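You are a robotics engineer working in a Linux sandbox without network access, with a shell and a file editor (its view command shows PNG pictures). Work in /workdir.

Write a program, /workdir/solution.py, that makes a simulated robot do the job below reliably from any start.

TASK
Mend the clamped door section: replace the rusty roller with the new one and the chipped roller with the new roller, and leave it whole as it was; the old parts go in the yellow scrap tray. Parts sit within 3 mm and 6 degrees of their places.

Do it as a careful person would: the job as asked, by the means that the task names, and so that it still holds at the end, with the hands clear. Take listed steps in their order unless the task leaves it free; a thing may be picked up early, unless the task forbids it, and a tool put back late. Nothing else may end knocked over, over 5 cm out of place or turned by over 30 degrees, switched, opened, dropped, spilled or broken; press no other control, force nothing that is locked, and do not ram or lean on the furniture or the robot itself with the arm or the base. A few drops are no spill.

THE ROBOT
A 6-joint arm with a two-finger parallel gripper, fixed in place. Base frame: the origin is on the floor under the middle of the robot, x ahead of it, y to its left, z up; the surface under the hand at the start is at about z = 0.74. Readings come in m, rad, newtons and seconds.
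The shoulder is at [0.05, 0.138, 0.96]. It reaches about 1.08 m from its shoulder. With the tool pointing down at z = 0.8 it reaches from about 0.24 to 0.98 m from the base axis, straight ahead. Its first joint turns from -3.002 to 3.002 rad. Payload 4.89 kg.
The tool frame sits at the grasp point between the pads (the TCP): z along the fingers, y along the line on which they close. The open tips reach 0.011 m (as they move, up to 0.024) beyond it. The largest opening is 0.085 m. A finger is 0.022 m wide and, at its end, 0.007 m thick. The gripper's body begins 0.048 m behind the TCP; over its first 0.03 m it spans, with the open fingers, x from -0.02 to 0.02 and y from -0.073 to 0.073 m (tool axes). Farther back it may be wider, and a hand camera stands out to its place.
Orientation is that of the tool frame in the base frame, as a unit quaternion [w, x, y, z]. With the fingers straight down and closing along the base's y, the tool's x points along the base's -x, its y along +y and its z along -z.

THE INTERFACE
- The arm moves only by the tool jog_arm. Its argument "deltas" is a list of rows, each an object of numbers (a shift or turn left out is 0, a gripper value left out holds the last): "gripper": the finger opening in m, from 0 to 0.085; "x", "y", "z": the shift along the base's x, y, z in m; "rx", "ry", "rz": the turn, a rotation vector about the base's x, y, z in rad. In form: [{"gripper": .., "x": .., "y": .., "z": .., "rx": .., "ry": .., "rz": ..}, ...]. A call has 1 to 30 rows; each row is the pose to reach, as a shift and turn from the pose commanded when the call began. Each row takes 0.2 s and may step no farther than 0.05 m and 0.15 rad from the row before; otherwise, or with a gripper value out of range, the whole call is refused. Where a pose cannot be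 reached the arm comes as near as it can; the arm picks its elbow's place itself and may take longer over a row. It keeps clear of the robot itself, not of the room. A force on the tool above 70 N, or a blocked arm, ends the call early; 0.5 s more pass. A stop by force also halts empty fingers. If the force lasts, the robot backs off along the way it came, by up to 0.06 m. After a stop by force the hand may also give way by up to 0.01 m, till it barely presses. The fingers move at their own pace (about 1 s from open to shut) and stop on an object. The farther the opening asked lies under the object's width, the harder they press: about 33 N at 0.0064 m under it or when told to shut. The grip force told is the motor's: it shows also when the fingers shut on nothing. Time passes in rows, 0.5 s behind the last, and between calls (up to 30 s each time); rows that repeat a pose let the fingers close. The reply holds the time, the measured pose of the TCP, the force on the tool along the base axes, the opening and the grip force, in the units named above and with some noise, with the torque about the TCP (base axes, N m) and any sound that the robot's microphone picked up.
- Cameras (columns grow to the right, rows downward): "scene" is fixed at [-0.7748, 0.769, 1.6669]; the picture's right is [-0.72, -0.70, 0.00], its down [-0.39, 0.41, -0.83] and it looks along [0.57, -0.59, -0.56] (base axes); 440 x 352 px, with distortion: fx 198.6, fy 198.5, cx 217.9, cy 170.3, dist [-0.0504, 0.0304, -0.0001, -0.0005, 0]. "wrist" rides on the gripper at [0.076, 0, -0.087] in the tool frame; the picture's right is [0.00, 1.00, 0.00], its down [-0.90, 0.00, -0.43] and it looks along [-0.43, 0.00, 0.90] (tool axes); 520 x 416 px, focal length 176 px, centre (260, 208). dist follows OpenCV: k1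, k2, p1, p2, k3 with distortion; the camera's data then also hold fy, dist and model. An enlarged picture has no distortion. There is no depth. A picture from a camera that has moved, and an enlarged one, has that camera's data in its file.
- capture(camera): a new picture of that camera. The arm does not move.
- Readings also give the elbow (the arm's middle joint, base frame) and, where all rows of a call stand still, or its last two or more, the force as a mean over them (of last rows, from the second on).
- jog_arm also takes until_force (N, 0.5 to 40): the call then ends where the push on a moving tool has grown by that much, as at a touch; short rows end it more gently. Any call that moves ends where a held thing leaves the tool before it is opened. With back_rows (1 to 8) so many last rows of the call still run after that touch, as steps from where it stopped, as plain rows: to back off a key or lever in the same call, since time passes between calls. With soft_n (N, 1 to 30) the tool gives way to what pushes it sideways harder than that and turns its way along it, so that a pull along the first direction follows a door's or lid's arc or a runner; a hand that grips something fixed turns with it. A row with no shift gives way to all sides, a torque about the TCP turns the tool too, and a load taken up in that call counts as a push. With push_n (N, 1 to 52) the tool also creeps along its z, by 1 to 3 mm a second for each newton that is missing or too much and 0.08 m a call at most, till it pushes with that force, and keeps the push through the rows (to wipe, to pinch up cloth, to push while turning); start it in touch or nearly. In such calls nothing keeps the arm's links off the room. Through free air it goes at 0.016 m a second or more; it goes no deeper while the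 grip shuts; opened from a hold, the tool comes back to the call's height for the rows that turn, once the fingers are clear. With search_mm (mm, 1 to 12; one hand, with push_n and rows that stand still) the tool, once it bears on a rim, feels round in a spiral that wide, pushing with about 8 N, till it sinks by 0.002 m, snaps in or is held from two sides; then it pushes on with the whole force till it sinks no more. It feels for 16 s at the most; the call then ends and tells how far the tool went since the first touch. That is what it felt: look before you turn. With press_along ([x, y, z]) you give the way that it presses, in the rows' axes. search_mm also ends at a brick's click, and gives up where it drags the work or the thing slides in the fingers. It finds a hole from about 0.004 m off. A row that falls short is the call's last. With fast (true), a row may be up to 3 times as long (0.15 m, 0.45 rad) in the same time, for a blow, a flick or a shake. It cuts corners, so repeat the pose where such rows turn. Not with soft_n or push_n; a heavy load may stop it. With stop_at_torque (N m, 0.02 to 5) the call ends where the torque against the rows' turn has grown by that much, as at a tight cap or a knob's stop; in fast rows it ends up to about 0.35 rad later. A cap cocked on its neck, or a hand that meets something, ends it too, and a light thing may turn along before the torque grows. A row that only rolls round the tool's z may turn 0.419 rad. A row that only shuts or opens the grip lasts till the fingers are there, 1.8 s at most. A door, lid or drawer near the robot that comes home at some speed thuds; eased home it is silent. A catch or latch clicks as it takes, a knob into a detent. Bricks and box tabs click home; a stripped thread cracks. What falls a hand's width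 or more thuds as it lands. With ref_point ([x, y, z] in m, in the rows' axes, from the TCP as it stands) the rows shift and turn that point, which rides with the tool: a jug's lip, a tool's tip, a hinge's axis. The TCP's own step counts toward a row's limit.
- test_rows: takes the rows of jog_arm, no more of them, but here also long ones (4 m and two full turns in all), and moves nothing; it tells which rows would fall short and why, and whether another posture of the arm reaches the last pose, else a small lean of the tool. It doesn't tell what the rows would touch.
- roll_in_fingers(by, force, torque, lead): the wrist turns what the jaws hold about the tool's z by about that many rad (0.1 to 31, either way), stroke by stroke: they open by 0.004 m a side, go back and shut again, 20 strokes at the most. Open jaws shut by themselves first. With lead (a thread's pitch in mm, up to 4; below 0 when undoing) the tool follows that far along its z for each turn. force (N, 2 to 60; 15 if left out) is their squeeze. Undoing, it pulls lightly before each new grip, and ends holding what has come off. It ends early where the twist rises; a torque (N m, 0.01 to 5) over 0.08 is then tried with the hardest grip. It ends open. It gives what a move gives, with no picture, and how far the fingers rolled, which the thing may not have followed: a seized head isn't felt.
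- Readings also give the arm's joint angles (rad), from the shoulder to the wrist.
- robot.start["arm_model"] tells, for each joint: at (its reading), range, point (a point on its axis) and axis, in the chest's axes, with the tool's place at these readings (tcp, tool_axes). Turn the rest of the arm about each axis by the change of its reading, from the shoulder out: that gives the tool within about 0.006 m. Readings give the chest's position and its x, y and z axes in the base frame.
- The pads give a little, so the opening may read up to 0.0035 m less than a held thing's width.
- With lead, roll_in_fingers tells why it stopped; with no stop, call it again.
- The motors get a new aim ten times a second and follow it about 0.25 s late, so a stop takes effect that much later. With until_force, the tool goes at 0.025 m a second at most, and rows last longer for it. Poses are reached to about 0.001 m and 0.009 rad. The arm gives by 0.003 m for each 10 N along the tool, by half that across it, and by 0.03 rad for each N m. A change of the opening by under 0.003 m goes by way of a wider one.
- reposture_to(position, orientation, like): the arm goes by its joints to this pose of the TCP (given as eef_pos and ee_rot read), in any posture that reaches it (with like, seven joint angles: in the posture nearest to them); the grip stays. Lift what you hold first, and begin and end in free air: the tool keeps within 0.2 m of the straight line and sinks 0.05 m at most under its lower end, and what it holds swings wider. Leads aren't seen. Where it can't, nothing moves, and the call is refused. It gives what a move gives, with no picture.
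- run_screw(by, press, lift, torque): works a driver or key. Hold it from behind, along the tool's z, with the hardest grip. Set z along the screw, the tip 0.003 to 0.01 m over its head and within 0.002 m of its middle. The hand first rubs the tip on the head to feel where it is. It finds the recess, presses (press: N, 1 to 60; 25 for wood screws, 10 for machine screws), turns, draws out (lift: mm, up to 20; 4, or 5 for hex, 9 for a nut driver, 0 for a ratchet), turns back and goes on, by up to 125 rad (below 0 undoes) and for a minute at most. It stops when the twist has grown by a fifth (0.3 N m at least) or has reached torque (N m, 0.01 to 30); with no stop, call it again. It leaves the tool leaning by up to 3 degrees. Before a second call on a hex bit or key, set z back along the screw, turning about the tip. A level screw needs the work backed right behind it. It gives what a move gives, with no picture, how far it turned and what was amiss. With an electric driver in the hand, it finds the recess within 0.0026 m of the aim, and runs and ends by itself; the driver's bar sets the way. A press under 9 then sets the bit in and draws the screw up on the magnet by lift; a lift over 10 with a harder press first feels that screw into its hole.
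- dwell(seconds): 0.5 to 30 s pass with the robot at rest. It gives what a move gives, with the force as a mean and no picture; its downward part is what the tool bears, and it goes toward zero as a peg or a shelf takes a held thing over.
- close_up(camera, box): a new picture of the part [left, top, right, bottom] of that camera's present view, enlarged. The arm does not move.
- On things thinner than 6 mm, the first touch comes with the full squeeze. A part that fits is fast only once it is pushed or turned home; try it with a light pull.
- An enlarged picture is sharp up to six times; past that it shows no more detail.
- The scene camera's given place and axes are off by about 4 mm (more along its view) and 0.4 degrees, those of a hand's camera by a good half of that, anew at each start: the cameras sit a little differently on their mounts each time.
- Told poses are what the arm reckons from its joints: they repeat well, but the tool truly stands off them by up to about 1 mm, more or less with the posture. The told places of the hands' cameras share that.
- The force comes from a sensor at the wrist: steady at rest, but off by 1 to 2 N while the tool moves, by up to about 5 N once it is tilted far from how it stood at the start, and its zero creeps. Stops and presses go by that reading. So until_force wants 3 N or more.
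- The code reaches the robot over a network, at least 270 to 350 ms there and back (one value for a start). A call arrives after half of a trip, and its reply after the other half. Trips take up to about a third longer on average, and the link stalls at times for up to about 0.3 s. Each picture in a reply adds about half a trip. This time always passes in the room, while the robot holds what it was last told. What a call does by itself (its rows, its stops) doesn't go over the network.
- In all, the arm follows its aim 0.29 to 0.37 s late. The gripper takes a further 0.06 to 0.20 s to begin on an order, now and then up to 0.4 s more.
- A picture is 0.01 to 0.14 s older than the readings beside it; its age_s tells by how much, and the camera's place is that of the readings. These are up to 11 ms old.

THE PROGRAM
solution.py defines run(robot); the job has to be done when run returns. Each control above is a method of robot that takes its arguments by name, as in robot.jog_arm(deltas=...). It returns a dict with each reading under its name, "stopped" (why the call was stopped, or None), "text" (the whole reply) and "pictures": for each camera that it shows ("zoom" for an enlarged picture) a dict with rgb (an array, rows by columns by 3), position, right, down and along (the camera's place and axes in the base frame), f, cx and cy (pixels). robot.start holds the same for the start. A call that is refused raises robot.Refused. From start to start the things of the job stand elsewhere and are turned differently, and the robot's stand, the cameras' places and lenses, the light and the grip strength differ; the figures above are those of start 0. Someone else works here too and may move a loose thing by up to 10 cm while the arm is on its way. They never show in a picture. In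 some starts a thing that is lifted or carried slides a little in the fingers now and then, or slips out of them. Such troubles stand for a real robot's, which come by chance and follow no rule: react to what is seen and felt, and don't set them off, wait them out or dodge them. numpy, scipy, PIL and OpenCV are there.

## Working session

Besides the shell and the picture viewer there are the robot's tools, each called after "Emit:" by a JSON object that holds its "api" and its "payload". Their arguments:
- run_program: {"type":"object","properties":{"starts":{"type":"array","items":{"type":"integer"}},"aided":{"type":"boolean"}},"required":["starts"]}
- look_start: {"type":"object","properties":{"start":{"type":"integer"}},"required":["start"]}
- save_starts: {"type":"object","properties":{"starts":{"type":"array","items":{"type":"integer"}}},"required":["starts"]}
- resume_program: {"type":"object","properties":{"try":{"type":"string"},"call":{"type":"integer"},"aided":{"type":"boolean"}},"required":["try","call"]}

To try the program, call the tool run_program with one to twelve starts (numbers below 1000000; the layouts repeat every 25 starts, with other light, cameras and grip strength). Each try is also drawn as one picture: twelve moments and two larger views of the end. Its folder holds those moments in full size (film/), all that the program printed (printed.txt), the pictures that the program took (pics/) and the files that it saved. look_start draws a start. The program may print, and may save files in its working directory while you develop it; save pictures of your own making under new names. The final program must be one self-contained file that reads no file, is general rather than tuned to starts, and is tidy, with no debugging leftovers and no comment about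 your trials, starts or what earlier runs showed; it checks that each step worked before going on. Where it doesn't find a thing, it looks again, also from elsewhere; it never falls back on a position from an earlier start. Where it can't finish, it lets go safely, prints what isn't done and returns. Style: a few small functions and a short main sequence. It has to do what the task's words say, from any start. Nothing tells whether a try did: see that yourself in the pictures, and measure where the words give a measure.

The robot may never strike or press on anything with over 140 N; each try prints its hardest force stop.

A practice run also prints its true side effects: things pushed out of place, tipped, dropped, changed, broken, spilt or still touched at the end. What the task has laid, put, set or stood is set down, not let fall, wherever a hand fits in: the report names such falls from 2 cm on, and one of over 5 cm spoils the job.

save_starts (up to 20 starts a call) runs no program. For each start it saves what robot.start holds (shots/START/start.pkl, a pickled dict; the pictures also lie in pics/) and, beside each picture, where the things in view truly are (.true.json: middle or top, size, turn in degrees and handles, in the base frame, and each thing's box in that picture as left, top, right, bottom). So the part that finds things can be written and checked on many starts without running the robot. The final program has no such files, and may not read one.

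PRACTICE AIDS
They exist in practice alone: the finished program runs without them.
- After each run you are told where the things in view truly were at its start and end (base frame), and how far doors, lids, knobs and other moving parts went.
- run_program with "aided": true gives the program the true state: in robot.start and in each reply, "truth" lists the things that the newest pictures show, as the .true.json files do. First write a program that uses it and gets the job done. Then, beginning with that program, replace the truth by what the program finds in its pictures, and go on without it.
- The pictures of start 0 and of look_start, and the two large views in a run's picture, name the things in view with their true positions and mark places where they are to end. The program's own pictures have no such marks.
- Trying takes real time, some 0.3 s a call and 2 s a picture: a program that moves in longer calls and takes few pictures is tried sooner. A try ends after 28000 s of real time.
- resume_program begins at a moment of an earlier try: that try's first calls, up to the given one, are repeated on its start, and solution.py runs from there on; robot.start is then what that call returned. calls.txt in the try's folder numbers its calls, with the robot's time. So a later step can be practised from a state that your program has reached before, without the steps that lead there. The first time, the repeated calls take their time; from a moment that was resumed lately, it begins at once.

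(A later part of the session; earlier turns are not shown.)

Emit:
{"api": "run_program", "payload": {"starts": [260,261,262,263,264,265,266,267,268,269]}}

```text
start 260: the program ran to its end; ended at 541 s after 235 calls; force stops 0; side effects: none; picture: runs/071_start260/film.png
truly, at the start (base frame, m): new roller middle [0.457, 0.899, 0.749], turned -75.0 degrees; new roller middle [0.556, 0.735, 0.749], turned 123.0 degrees; cover strip middle [0.605, 0.576, 0.799], turned -45.0 degrees; rusty roller middle [0.48, 0.686, 0.777], turned -45.0 degrees; chipped roller middle [0.714, 0.452, 0.777], turned -45.0 degrees; yellow scrap tray top [0.848, 0.319, 0.744], turned -40.0 degrees; rusty roller wheel middle [0.471, 0.676, 0.777], turned to 0.0 degrees (shut 0.0, open 360.0); chipped roller wheel middle [0.704, 0.443, 0.777], turned to 0.0 degrees (shut 0.0, open 360.0)
truly, at the end (base frame, m): new roller middle [0.481, 0.686, 0.777], turned -45.0 degrees; new roller middle [0.714, 0.452, 0.777], turned -45.0 degrees; cover strip middle [0.605, 0.576, 0.799], turned -45.0 degrees; rusty roller middle [0.87, 0.342, 0.753], turned -41.0 degrees; chipped roller middle [0.829, 0.294, 0.753], turned -40.0 degrees; yellow scrap tray top [0.848, 0.319, 0.744], turned -40.0 degrees; new roller wheel middle [0.471, 0.676, 0.777], turned to -3.4 degrees (shut 0.0, open 360.0); end block middle [0.29, 0.92, 0.752], turned -42.0 degrees; grease tub middle [0.481, 1.032, 0.775], turned -33.0 degrees; leaflet middle [0.847, 0.767, 0.875], turned -51.0 degrees; new roller wheel middle [0.705, 0.442, 0.777], turned to 15.9 degrees (shut 0.0, open 360.0); axle cap middle [0.308, 0.986, 0.747], turned -45.0 degrees
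truly, parts that move: rusty roller wheel turns from 0 (shut) to 360 (open) degrees: 0 at the start, 0 to 0 on the way, -0 at the end; chipped roller wheel turns from 0 (shut) to 360 (open) degrees: 0 at the start, 0 to 0 on the way, 0 at the end; new roller wheel turns from 0 (shut) to 360 (open) degrees: 0 at the start, -3.4 to 0.1 on the way, -3.4 at the end; new roller wheel turns from 0 (shut) to 360 (open) degrees: 0 at the start, 0 to 0 on the way, 0 at the end; new roller wheel turns from 0 (shut) to 360 (open) degrees: 0 at the start, 0 to 0 on the way, 0 at the end; new roller wheel turns from 0 (shut) to 360 (open) degrees: -3.2 at the start, -3.2 to -3.2 on the way, -3.2 at the end; new roller wheel turns from 0 (shut) to 360 (open) degrees: -3.4 at the start, -3.4 to -3.4 on the way, -3.4 at the end; new roller wheel turns from 0 (shut) to 360 (open) degrees: -0.2 at the start, -0.2 to -0.2 on the way, -0.2 at the end
The door section is mended.

start 261: the program ran to its end; ended at 690 s after 291 calls; force stops 0; side effects: none; picture: runs/071_start261/film.png
truly, at the start (base frame, m): new roller middle [0.716, -0.117, 0.749], turned 15.0 degrees; new roller middle [0.823, -0.049, 0.749], turned 77.0 degrees; cover strip middle [0.585, -0.32, 0.799], turned -90.0 degrees; rusty roller middle [0.574, -0.155, 0.777], turned -90.0 degrees; chipped roller middle [0.574, -0.485, 0.777], turned -90.0 degrees; yellow scrap tray top [0.515, -0.673, 0.744], turned -115.0 degrees; rusty roller wheel middle [0.561, -0.155, 0.777], turned to 0.0 degrees (shut 0.0, open 360.0); chipped roller wheel middle [0.561, -0.485, 0.777], turned to 0.0 degrees (shut 0.0, open 360.0); end block middle [0.606, 0.145, 0.752], turned -87.0 degrees
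truly, at the end (base frame, m): new roller middle [0.575, -0.155, 0.777], turned -90.0 degrees; new roller middle [0.575, -0.485, 0.777], turned -90.0 degrees; cover strip middle [0.585, -0.32, 0.799], turned -90.0 degrees; rusty roller middle [0.545, -0.687, 0.753], turned -115.0 degrees; chipped roller middle [0.487, -0.66, 0.753], turned -115.0 degrees; yellow scrap tray top [0.515, -0.673, 0.744], turned -115.0 degrees; new roller wheel middle [0.561, -0.155, 0.777], turned to 11.1 degrees (shut 0.0, open 360.0); end block middle [0.606, 0.145, 0.752], turned -87.0 degrees; grease tub middle [0.82, 0.09, 0.775], turned -78.0 degrees; new roller wheel middle [0.561, -0.485, 0.777], turned to 14.6 degrees (shut 0.0, open 360.0); axle cap middle [0.665, 0.18, 0.747], turned -90.0 degrees; leaflet middle [0.885, -0.403, 0.875], turned -84.0 degrees
truly, parts that move: rusty roller wheel turns from 0 (shut) to 360 (open) degrees: 0 at the start, 0 to 1.4 on the way, 1.4 at the end; chipped roller wheel turns from 0 (shut) to 360 (open) degrees: 0 at the start, 0 to 0 on the way, 0 at the end; new roller wheel turns from 0 (shut) to 360 (open) degrees: 0 at the start, 0 to 14.7 on the way, 11.1 at the end; new roller wheel turns from 0 (shut) to 360 (open) degrees: 0 at the start, 0 to 0 on the way, 0 at the end; new roller wheel turns from 0 (shut) to 360 (open) degrees: 0 at the start, 0 to 0 on the way, 0 at the end; new roller wheel turns from 0 (shut) to 360 (open) degrees: 10.6 at the start, 10.6 to 10.6 on the way, 10.6 at the end; new roller wheel turns from 0 (shut) to 360 (open) degrees: 11.1 at the start, 11.1 to 11.1 on the way, 11.1 at the end; new roller wheel turns from 0 (shut) to 360 (open) degrees: 14.6 at the start, 14.6 to 14.6 on the way, 14.6 at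 the end
Miss: the rusty roller slipped out of the fingers
Miss: the new roller is not where it was
The door section is mended.

start 262: the program ran to its end; ended at 563 s after 245 calls; force stops 0; side effects: none; picture: runs/071_start262/film.png
truly, at the start (base frame, m): new roller middle [0.586, 0.736, 0.749], turned -12.0 degrees; new roller middle [0.478, 0.523, 0.749], turned -8.0 degrees; cover strip middle [0.64, 0.541, 0.799], turned -45.0 degrees; rusty roller middle [0.516, 0.65, 0.777], turned -45.0 degrees; yellow scrap tray top [0.862, 0.33, 0.744], turned -41.0 degrees; new roller wheel middle [0.476, 0.51, 0.749], turned to 0.0 degrees (shut 0.0, open 360.0)
truly, at the end (base frame, m): new roller middle [0.517, 0.65, 0.777], turned -45.0 degrees; new roller middle [0.749, 0.417, 0.777], turned -45.0 degrees; cover strip middle [0.64, 0.541, 0.799], turned -45.0 degrees; rusty roller middle [0.884, 0.355, 0.753], turned -41.0 degrees; chipped roller middle [0.841, 0.306, 0.753], turned -41.0 degrees; yellow scrap tray top [0.862, 0.33, 0.744], turned -41.0 degrees; new roller wheel middle [0.507, 0.641, 0.777], turned to 3.8 degrees (shut 0.0, open 360.0); leaflet middle [0.797, 0.767, 0.875], turned -39.0 degrees; end block middle [0.326, 0.885, 0.752], turned -42.0 degrees; grease tub middle [0.516, 0.997, 0.775], turned -33.0 degrees; new roller wheel middle [0.74, 0.408, 0.777], turned to 0.2 degrees (shut 0.0, open 360.0); axle cap middle [0.343, 0.951, 0.747], turned -45.0 degrees
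truly, parts that move: new roller wheel turns from 0 (shut) to 360 (open) degrees: 0 at the start, 0 to 0.2 on the way, 0.2 at the end; chipped roller wheel turns from 0 (shut) to 360 (open) degrees: 0 at the start, 0 to 0 on the way, 0 at the end; rusty roller wheel turns from 0 (shut) to 360 (open) degrees: 0 at the start, 0 to 0 on the way, 0 at the end; new roller wheel turns from 0 (shut) to 360 (open) degrees: 0 at the start, 0 to 0 on the way, 0 at the end; new roller wheel turns from 0 (shut) to 360 (open) degrees: 0 at the start, 0 to 0 on the way, 0 at the end; new roller wheel turns from 0 (shut) to 360 (open) degrees: 0.1 at the start, 0.1 to 0.1 on the way, 0.1 at the end; new roller wheel turns from 0 (shut) to 360 (open) degrees: 0.1 at the start, 0.1 to 0.1 on the way, 0.1 at the end; new roller wheel turns from 0 (shut) to 360 (open) degrees: 0.1 at the start, 0.1 to 0.1 on the way, 0.1 at the end
The door section is mended.

start 263: the program ran to its end; ended at 740 s after 325 calls; force stops 0; side effects: none; picture: runs/071_start263/film.png
truly, at the start (base frame, m): new roller middle [0.438, 0.792, 0.749], turned -75.0 degrees; new roller middle [0.379, 0.466, 0.749], turned -32.0 degrees; cover strip middle [0.605, 0.435, 0.799], turned -45.0 degrees; rusty roller middle [0.48, 0.544, 0.777], turned -45.0 degrees; chipped roller middle [0.714, 0.311, 0.777], turned -45.0 degrees; yellow scrap tray top [0.881, 0.251, 0.744], turned -43.0 degrees; chipped roller wheel middle [0.704, 0.301, 0.777], turned to 0.0 degrees (shut 0.0, open 360.0); new roller wheel middle [0.372, 0.455, 0.749], turned to 0.0 degrees (shut 0.0, open 360.0); rusty roller wheel middle [0.471, 0.535, 0.777], turned to 0.0 degrees (shut 0.0, open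 360.0)
truly, at the end (base frame, m): new roller middle [0.481, 0.544, 0.777], turned -45.0 degrees; new roller middle [0.714, 0.311, 0.777], turned -45.0 degrees; cover strip middle [0.605, 0.435, 0.799], turned -45.0 degrees; rusty roller middle [0.904, 0.274, 0.753], turned -43.0 degrees; chipped roller middle [0.861, 0.228, 0.753], turned -43.0 degrees; yellow scrap tray top [0.881, 0.251, 0.744], turned -43.0 degrees; new roller wheel middle [0.471, 0.535, 0.777], turned to -2.5 degrees (shut 0.0, open 360.0); leaflet middle [0.795, 0.593, 0.875], turned -39.0 degrees; end block middle [0.29, 0.779, 0.752], turned -42.0 degrees; grease tub middle [0.481, 0.891, 0.775], turned -33.0 degrees; new roller wheel middle [0.704, 0.302, 0.777], turned to -0.1 degrees (shut 0.0, open 360.0); axle cap middle [0.308, 0.845, 0.747], turned -45.0 degrees
truly, parts that move: chipped roller wheel turns from 0 (shut) to 360 (open) degrees: 0 at the start, -0.1 to 0 on the way, -0.1 at the end; new roller wheel turns from 0 (shut) to 360 (open) degrees: 0 at the start, -2.5 to 0.1 on the way, -0.1 at the end; rusty roller wheel turns from 0 (shut) to 360 (open) degrees: 0 at the start, 0 to 0.2 on the way, 0.2 at the end; new roller wheel turns from 0 (shut) to 360 (open) degrees: 0 at the start, 0 to 0 on the way, 0 at the end; new roller wheel turns from 0 (shut) to 360 (open) degrees: 0 at the start, 0 to 0 on the way, 0 at the end; new roller wheel turns from 0 (shut) to 360 (open) degrees: -0.1 at the start, -0.1 to -0.1 on the way, -0.1 at the end; new roller wheel turns from 0 (shut) to 360 (open) degrees: -0.1 at the start, -0.1 to -0.1 on the way, -0.1 at the end; new roller wheel turns from 0 (shut) to 360 (open) degrees: -0.1 at the start, -0.1 to -0.1 on the way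, -0.1 at the end
Miss: the cover strip slipped out of the fingers
The door section is mended.

start 264: the program ran to its end; ended at 548 s after 235 calls; force stops 0; side effects: none; picture: runs/071_start264/film.png
truly, at the start (base frame, m): new roller middle [0.599, 0.579, 0.749], turned 161.0 degrees; new roller middle [0.552, 0.696, 0.749], turned -127.0 degrees; cover strip middle [0.64, 0.4, 0.799], turned -45.0 degrees; rusty roller middle [0.516, 0.509, 0.777], turned -45.0 degrees; chipped roller middle [0.749, 0.276, 0.777], turned -45.0 degrees; yellow scrap tray top [0.787, 0.105, 0.744], turned -48.0 degrees; yellow scrap tray middle [0.787, 0.105, 0.755], turned -48.0 degrees; chipped roller wheel middle [0.74, 0.266, 0.777], turned to 0.0 degrees (shut 0.0, open 360.0)
truly, at the end (base frame, m): new roller middle [0.749, 0.276, 0.777], turned -45.0 degrees; new roller middle [0.516, 0.509, 0.777], turned -45.0 degrees; cover strip middle [0.64, 0.4, 0.799], turned -45.0 degrees; rusty roller middle [0.812, 0.128, 0.753], turned -48.0 degrees; chipped roller middle [0.765, 0.084, 0.753], turned -48.0 degrees; new roller wheel middle [0.506, 0.5, 0.777], turned to -10.9 degrees (shut 0.0, open 360.0); end block middle [0.325, 0.744, 0.752], turned -42.0 degrees; grease tub middle [0.516, 0.856, 0.775], turned -33.0 degrees; new roller wheel middle [0.74, 0.266, 0.777], turned to 21.1 degrees (shut 0.0, open 360.0); axle cap middle [0.343, 0.81, 0.747], turned -45.0 degrees
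truly, parts that move: chipped roller wheel turns from 0 (shut) to 360 (open) degrees: 0 at the start, 0 to 0 on the way, 0 at the end; rusty roller wheel turns from 0 (shut) to 360 (open) degrees: 0 at the start, 0 to 0 on the way, 0 at the end; new roller wheel turns from 0 (shut) to 360 (open) degrees: 0 at the start, 0 to 0 on the way, 0 at the end; new roller wheel turns from 0 (shut) to 360 (open) degrees: 0 at the start, 0 to 0 on the way, 0 at the end; new roller wheel turns from 0 (shut) to 360 (open) degrees: 0 at the start, -11.1 to 21.1 on the way, -10.9 at the end; new roller wheel turns from 0 (shut) to 360 (open) degrees: -11.1 at the start, -11.1 to -11.1 on the way, -11.1 at the end; new roller wheel turns from 0 (shut) to 360 (open) degrees: -10.9 at the start, -10.9 to -10.9 on the way, -10.9 at the end; new roller wheel turns from 0 (shut) to 360 (open) degrees: 21.1 at the start, 21.1 to 21.1 on the way, 21.1 at the end
The door section is mended.

start 265: the program ran to its end; ended at 553 s after 235 calls; force stops 0; side effects: none; picture: runs/071_start265/film.png
truly, at the start (base frame, m): new roller middle [0.481, 0.797, 0.749], turned 109.0 degrees; new roller middle [0.633, 0.682, 0.749], turned -164.0 degrees; cover strip middle [0.711, 0.47, 0.799], turned -45.0 degrees; rusty roller middle [0.587, 0.579, 0.777], turned -45.0 degrees; chipped roller middle [0.82, 0.346, 0.777], turned -45.0 degrees; yellow scrap tray top [0.89, 0.162, 0.744], turned -33.0 degrees; side plate middle [0.262, 0.835, 0.751], turned -45.0 degrees; plate rest middle [0.262, 0.835, 0.745], turned -45.0 degrees
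truly, at the end (base frame, m): new roller middle [0.82, 0.347, 0.777], turned -45.0 degrees; new roller middle [0.586, 0.58, 0.777], turned -45.0 degrees; cover strip middle [0.711, 0.47, 0.799], turned -45.0 degrees; rusty roller middle [0.907, 0.19, 0.753], turned -33.0 degrees; chipped roller middle [0.873, 0.137, 0.753], turned -33.0 degrees; yellow scrap tray top [0.89, 0.162, 0.744], turned -33.0 degrees; new roller wheel middle [0.81, 0.337, 0.777], turned to 6.6 degrees (shut 0.0, open 360.0); rusty roller wheel middle [0.899, 0.179, 0.753], turned to 0.0 degrees (shut 0.0, open 360.0); yellow scrap tray middle [0.89, 0.162, 0.755], turned -33.0 degrees; chipped roller wheel middle [0.865, 0.125, 0.753], turned to 0.0 degrees (shut 0.0, open 360.0); leaflet middle [0.941, 0.629, 0.875], turned -40.0 degrees; new roller wheel middle [0.577, 0.571, 0.777], turned to -2.8 degrees (shut 0.0, open 360.0)
truly, parts that move: chipped roller wheel turns from 0 (shut) to 360 (open) degrees: 0 at the start, 0 to 0 on the way, 0 at the end; rusty roller wheel turns from 0 (shut) to 360 (open) degrees: 0 at the start, 0 to 0 on the way, 0 at the end; new roller wheel turns from 0 (shut) to 360 (open) degrees: 0 at the start, -2.8 to 6.6 on the way, 6.6 at the end; new roller wheel turns from 0 (shut) to 360 (open) degrees: 0 at the start, 0 to 0 on the way, 0 at the end; new roller wheel turns from 0 (shut) to 360 (open) degrees: 0 at the start, 0 to 0 on the way, 0 at the end; new roller wheel turns from 0 (shut) to 360 (open) degrees: -2.8 at the start, -2.8 to -2.8 on the way, -2.8 at the end; new roller wheel turns from 0 (shut) to 360 (open) degrees: 6.6 at the start, 6.6 to 6.6 on the way, 6.6 at the end
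The door section is mended.

start 266: the program ran to its end; ended at 635 s after 267 calls; force stops 0; side effects: none; picture: runs/071_start266/film.png
truly, at the start (base frame, m): new roller middle [0.322, 0.693, 0.749], turned -110.0 degrees; new roller middle [0.501, 0.688, 0.749], turned -91.0 degrees; cover strip middle [0.569, 0.4, 0.799], turned -45.0 degrees; rusty roller middle [0.445, 0.509, 0.777], turned -45.0 degrees; chipped roller middle [0.678, 0.275, 0.777], turned -45.0 degrees; new roller wheel middle [0.31, 0.698, 0.749], turned to 0.0 degrees (shut 0.0, open 360.0); end block middle [0.255, 0.743, 0.752], turned -42.0 degrees; side plate middle [0.121, 0.764, 0.751], turned -45.0 degrees; plate rest middle [0.121, 0.764, 0.745], turned -45.0 degrees; spacer ring middle [0.207, 0.78, 0.744], turned -45.0 degrees; rusty roller wheel middle [0.436, 0.499, 0.777], turned to 0.0 degrees (shut 0.0, open 360.0); axle cap middle [0.272, 0.81, 0.747], turned -45.0 degrees; grooved wheel middle [0.168, 0.833, 0.746], turned -45.0 degrees
truly, at the end (base frame, m): new roller middle [0.679, 0.276, 0.777], turned -45.0 degrees; new roller middle [0.445, 0.509, 0.777], turned -45.0 degrees; cover strip middle [0.569, 0.4, 0.799], turned -45.0 degrees; rusty roller middle [0.904, 0.226, 0.753], turned -26.0 degrees; chipped roller middle [0.876, 0.17, 0.753], turned -25.0 degrees; yellow scrap tray top [0.889, 0.198, 0.744], turned -25.0 degrees; new roller wheel middle [0.669, 0.266, 0.777], turned to 28.7 degrees (shut 0.0, open 360.0); chipped roller wheel middle [0.87, 0.157, 0.753], turned to 0.0 degrees (shut 0.0, open 360.0); rusty roller wheel middle [0.898, 0.214, 0.753], turned to 0.0 degrees (shut 0.0, open 360.0); yellow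 scrap tray middle [0.889, 0.198, 0.755], turned -25.0 degrees; new roller wheel middle [0.436, 0.5, 0.777], turned to -10.8 degrees (shut 0.0, open 360.0); leaflet middle [0.812, 0.642, 0.875], turned -44.0 degrees
truly, parts that move: new roller wheel turns from 0 (shut) to 360 (open) degrees: 0 at the start, -16.3 to 0 on the way, -10.8 at the end; rusty roller wheel turns from 0 (shut) to 360 (open) degrees: 0 at the start, 0 to 0 on the way, 0 at the end; chipped roller wheel turns from 0 (shut) to 360 (open) degrees: 0 at the start, 0 to 0 on the way, 0 at the end; new roller wheel turns from 0 (shut) to 360 (open) degrees: 0 at the start, 0 to 0 on the way, 0 at the end; new roller wheel turns from 0 (shut) to 360 (open) degrees: 0 at the start, 0 to 0 on the way, 0 at the end; new roller wheel turns from 0 (shut) to 360 (open) degrees: 0.1 at the start, 0.1 to 0.1 on the way, 0.1 at the end; new roller wheel turns from 0 (shut) to 360 (open) degrees: 0.1 at the start, 0.1 to 0.1 on the way, 0.1 at the end; new roller wheel turns from 0 (shut) to 360 (open) degrees: 0.1 at the start, 0.1 to 0.1 on the way, 0.1 at the end
Miss: the new roller is not where it was
The door section is mended.

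start 267: the program ran to its end; ended at 648 s after 271 calls; force stops 0; side effects: none; picture: runs/071_start267/film.png
truly, at the start (base frame, m): new roller middle [0.425, 0.759, 0.749], turned 87.0 degrees; new roller middle [0.306, 0.842, 0.749], turned 162.0 degrees; cover strip middle [0.534, 0.506, 0.799], turned -45.0 degrees; rusty roller middle [0.41, 0.615, 0.777], turned -45.0 degrees; chipped roller middle [0.643, 0.381, 0.777], turned -45.0 degrees; yellow scrap tray top [0.804, 0.285, 0.744], turned -45.0 degrees; side plate middle [0.086, 0.87, 0.751], turned -45.0 degrees
truly, at the end (base frame, m): new roller middle [0.41, 0.615, 0.777], turned -45.0 degrees; new roller middle [0.643, 0.382, 0.777], turned -45.0 degrees; cover strip middle [0.534, 0.506, 0.799], turned -45.0 degrees; rusty roller middle [0.827, 0.309, 0.753], turned -45.0 degrees; chipped roller middle [0.783, 0.263, 0.753], turned -45.0 degrees; yellow scrap tray top [0.804, 0.285, 0.744], turned -45.0 degrees; new roller wheel middle [0.4, 0.606, 0.777], turned to 1.3 degrees (shut 0.0, open 360.0); leaflet middle [0.729, 0.651, 0.875], turned -38.0 degrees; end block middle [0.22, 0.849, 0.752], turned -42.0 degrees; grease tub middle [0.41, 0.962, 0.775], turned -33.0 degrees; new roller wheel middle [0.634, 0.372, 0.777], turned to -0.1 degrees (shut 0.0, open 360.0); axle cap middle [0.237, 0.916, 0.747], turned -45.0 degrees
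truly, parts that move: rusty roller wheel turns from 0 (shut) to 360 (open) degrees: 0 at the start, 0 to 0 on the way, 0 at the end; chipped roller wheel turns from 0 (shut) to 360 (open) degrees: 0 at the start, 0 to 0 on the way, 0 at the end; new roller wheel turns from 0 (shut) to 360 (open) degrees: 0 at the start, -0.8 to 1.3 on the way, 1.3 at the end; new roller wheel turns from 0 (shut) to 360 (open) degrees: 0 at the start, 0 to 0 on the way, 0 at the end; new roller wheel turns from 0 (shut) to 360 (open) degrees: 0 at the start, 0 to 0 on the way, 0 at the end; new roller wheel turns from 0 (shut) to 360 (open) degrees: 1.3 at the start, 1.3 to 1.3 on the way, 1.3 at the end; new roller wheel turns from 0 (shut) to 360 (open) degrees: -0.1 at the start, -0.1 to -0.1 on the way, -0.1 at the end
Miss: the rivet slipped out of the fingers
Miss: the new roller slipped out of the fingers
The door section is mended.

start 268: the program ran to its end; ended at 630 s after 272 calls; force stops 0; side effects: none; picture: runs/071_start268/film.png
truly, at the start (base frame, m): new roller middle [0.446, 0.776, 0.749], turned -88.0 degrees; new roller middle [0.58, 0.737, 0.749], turned -38.0 degrees; cover strip middle [0.64, 0.541, 0.799], turned -45.0 degrees; rusty roller middle [0.516, 0.65, 0.777], turned -45.0 degrees; chipped roller middle [0.749, 0.417, 0.777], turned -45.0 degrees; yellow scrap tray top [0.943, 0.298, 0.744], turned -22.0 degrees; rusty roller wheel middle [0.506, 0.641, 0.777], turned to 0.0 degrees (shut 0.0, open 360.0)
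truly, at the end (base frame, m): new roller middle [0.75, 0.417, 0.777], turned -45.0 degrees; new roller middle [0.516, 0.65, 0.777], turned -45.0 degrees; cover strip middle [0.64, 0.541, 0.799], turned -45.0 degrees; rusty roller middle [0.954, 0.323, 0.753], turned -22.0 degrees; chipped roller middle [0.933, 0.268, 0.753], turned -21.0 degrees; yellow scrap tray top [0.943, 0.298, 0.744], turned -22.0 degrees; new roller wheel middle [0.507, 0.64, 0.777], turned to 0.0 degrees (shut 0.0, open 360.0); end block middle [0.326, 0.885, 0.752], turned -42.0 degrees; grease tub middle [0.516, 0.997, 0.775], turned -33.0 degrees; leaflet middle [0.875, 0.784, 0.875], turned -48.0 degrees; new roller wheel middle [0.74, 0.407, 0.777], turned to -4.7 degrees (shut 0.0, open 360.0); axle cap middle [0.343, 0.951, 0.747], turned -45.0 degrees
truly, parts that move: rusty roller wheel turns from 0 (shut) to 360 (open) degrees: 0 at the start, 0 to 0 on the way, 0 at the end; chipped roller wheel turns from 0 (shut) to 360 (open) degrees: 0 at the start, 0 to 0 on the way, 0 at the end; new roller wheel turns from 0 (shut) to 360 (open) degrees: 0 at the start, -4.7 to 0 on the way, -4.7 at the end; new roller wheel turns from 0 (shut) to 360 (open) degrees: 0 at the start, 0 to 0 on the way, 0 at the end; new roller wheel turns from 0 (shut) to 360 (open) degrees: 0 at the start, 0 to 0 on the way, 0 at the end; new roller wheel turns from 0 (shut) to 360 (open) degrees: -0.1 at the start, -0.1 to -0.1 on the way, -0.1 at the end; new roller wheel turns from 0 (shut) to 360 (open) degrees: -0.1 at the start, -0.1 to -0.1 on the way, -0.1 at the end; new roller wheel turns from 0 (shut) to 360 (open) degrees: -0.1 at the start, -0.1 to -0.1 on the way, -0.1 at the end
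Miss: the rivet slipped out of the fingers
The door section is mended.

start 269: the program ran to its end; ended at 866 s after 381 calls; force stops 0; side effects: none; picture: runs/071_start269/film.png
truly, at the start (base frame, m): new roller middle [0.374, 0.697, 0.749], turned 58.0 degrees; new roller middle [0.514, 0.606, 0.749], turned -53.0 degrees; cover strip middle [0.64, 0.4, 0.799], turned -45.0 degrees; rusty roller middle [0.516, 0.509, 0.777], turned -45.0 degrees; yellow scrap tray top [0.932, 0.291, 0.744], turned -52.0 degrees; side plate middle [0.192, 0.764, 0.751], turned -45.0 degrees; plate rest middle [0.192, 0.764, 0.745], turned -45.0 degrees
truly, at the end (base frame, m): new roller middle [0.75, 0.275, 0.777], turned -45.0 degrees; new roller middle [0.517, 0.509, 0.777], turned -45.0 degrees; cover strip middle [0.64, 0.4, 0.799], turned -45.0 degrees; rusty roller middle [0.958, 0.309, 0.753], turned -52.0 degrees; chipped roller middle [0.909, 0.271, 0.753], turned -52.0 degrees; yellow scrap tray top [0.932, 0.291, 0.744], turned -52.0 degrees; new roller wheel middle [0.507, 0.499, 0.777], turned to -0.4 degrees (shut 0.0, open 360.0); leaflet middle [0.788, 0.616, 0.875], turned -36.0 degrees; end block middle [0.326, 0.743, 0.752], turned -42.0 degrees; grease tub middle [0.516, 0.856, 0.775], turned -33.0 degrees; new roller wheel middle [0.74, 0.266, 0.777], turned to 0.1 degrees (shut 0.0, open 360.0); axle cap middle [0.343, 0.81, 0.747], turned -45.0 degrees
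truly, parts that move: rusty roller wheel turns from 0 (shut) to 360 (open) degrees: 0 at the start, 0 to 0 on the way, 0 at the end; chipped roller wheel turns from 0 (shut) to 360 (open) degrees: 0 at the start, -8.4 to 0 on the way, -8.4 at the end; new roller wheel turns from 0 (shut) to 360 (open) degrees: 0 at the start, -0.4 to 0.1 on the way, -0.4 at the end; new roller wheel turns from 0 (shut) to 360 (open) degrees: 0 at the start, 0 to 0 on the way, 0 at the end; new roller wheel turns from 0 (shut) to 360 (open) degrees: 0 at the start, 0 to 0 on the way, -0 at the end; new roller wheel turns from 0 (shut) to 360 (open) degrees: -0.3 at the start, -0.3 to -0.3 on the way, -0.3 at the end; new roller wheel turns from 0 (shut) to 360 (open) degrees: -0.4 at the start, -0.4 to -0.4 on the way, -0.4 at the end; new roller wheel turns from 0 (shut) to 360 (open) degrees: -0 at the start, -0 to -0 on the way, -0 at the end
Miss: the chipped roller slipped out of the fingers
Miss: the chipped roller slipped out of the fingers
The door section is mended.
```

View /workdir/runs/071_start267/film.png

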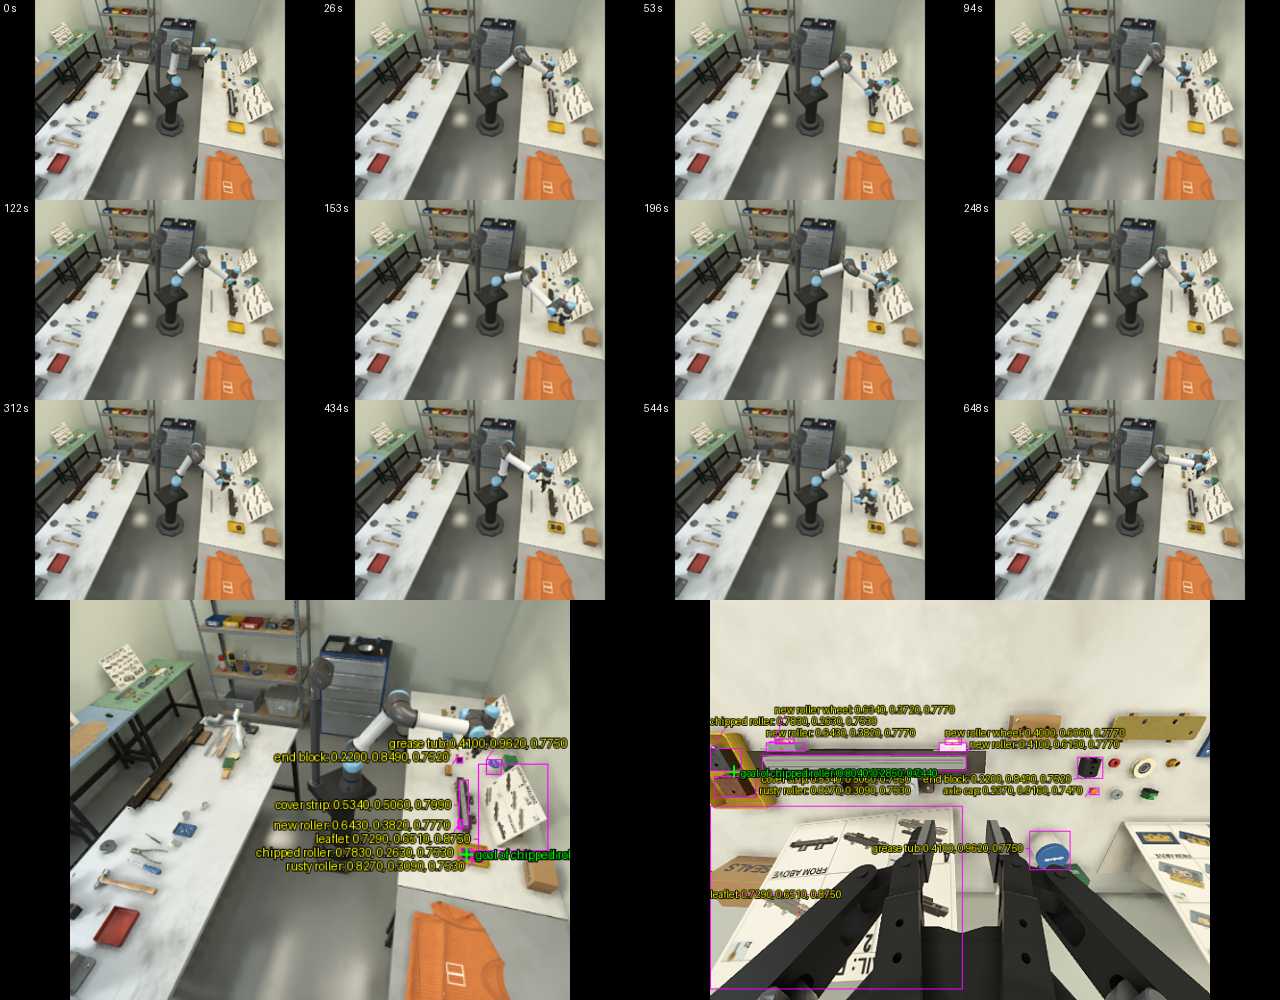

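```bash
cd /workdir && cmp solution.py final071.py && cmp solution.py runs/071_start267/solution.py && echo identical; grep -c "slipped" runs/071_start*/printed.txt; grep -n "#" solution.py | grep -v -- "-----" | cut -c1-150
```

```text
identical
runs/071_start260/printed.txt:0
runs/071_start261/printed.txt:1
runs/071_start262/printed.txt:0
runs/071_start263/printed.txt:1
runs/071_start264/printed.txt:0
runs/071_start265/printed.txt:0
runs/071_start266/printed.txt:0
runs/071_start267/printed.txt:2
runs/071_start268/printed.txt:1
runs/071_start269/printed.txt:2
93:# Fingers down and closing along a thing's x, the camera on its -y side.
97:# How much wider than a part the fingers open round it.
176:        # Rows count from the commanded pose, which is not told: the readings pull its estimate along.
346:# A thing's pose is that of the middle of its top face. The door's x runs along it, its y into the pockets.
500:# A lying rivet's pose is that of the middle of its head, with the shaft toward -x.
527:# The height at which the hand and what it holds pass over the door.
529:# How far before the door things are carried along it.
531:# The door with its clamps and their feet, as boxes.
535:# The grain of the plans that tell where there is room.
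537:# The tool's pose on a part.
595:        # A part may lie a little way under the door, but not under the block.
751:    # A patch may be a shadow, so every third attempt passes over those that were tried before.
767:    # Soft shadows have no sharp edge in them.
781:        # Reaching through a thin wall is as bad as reaching deep into something thick.
884:    # The fingers centre and square the part between them; what it is off by along their faces stays.
1002:    # Each attempt asks for another margin, so that a grip that has failed is not all that is tried.
1008:    # A roller that looks narrow stands on edge.
1075:        # It fits either way up, so turning it back is given up rather than the job.
1105:    # A head that shows no shaft is taken for a standing rivet's, and at every other attempt for a half hidden one's.
1165:# Each step can be begun again after a miss, with or without its part in the fingers.
1207:    # One that has slipped out of the fingers into the tray is where it belongs.
1245:    # A roller that sits short keeps its rivet out, so after a miss it is pressed home by its wheel.
```

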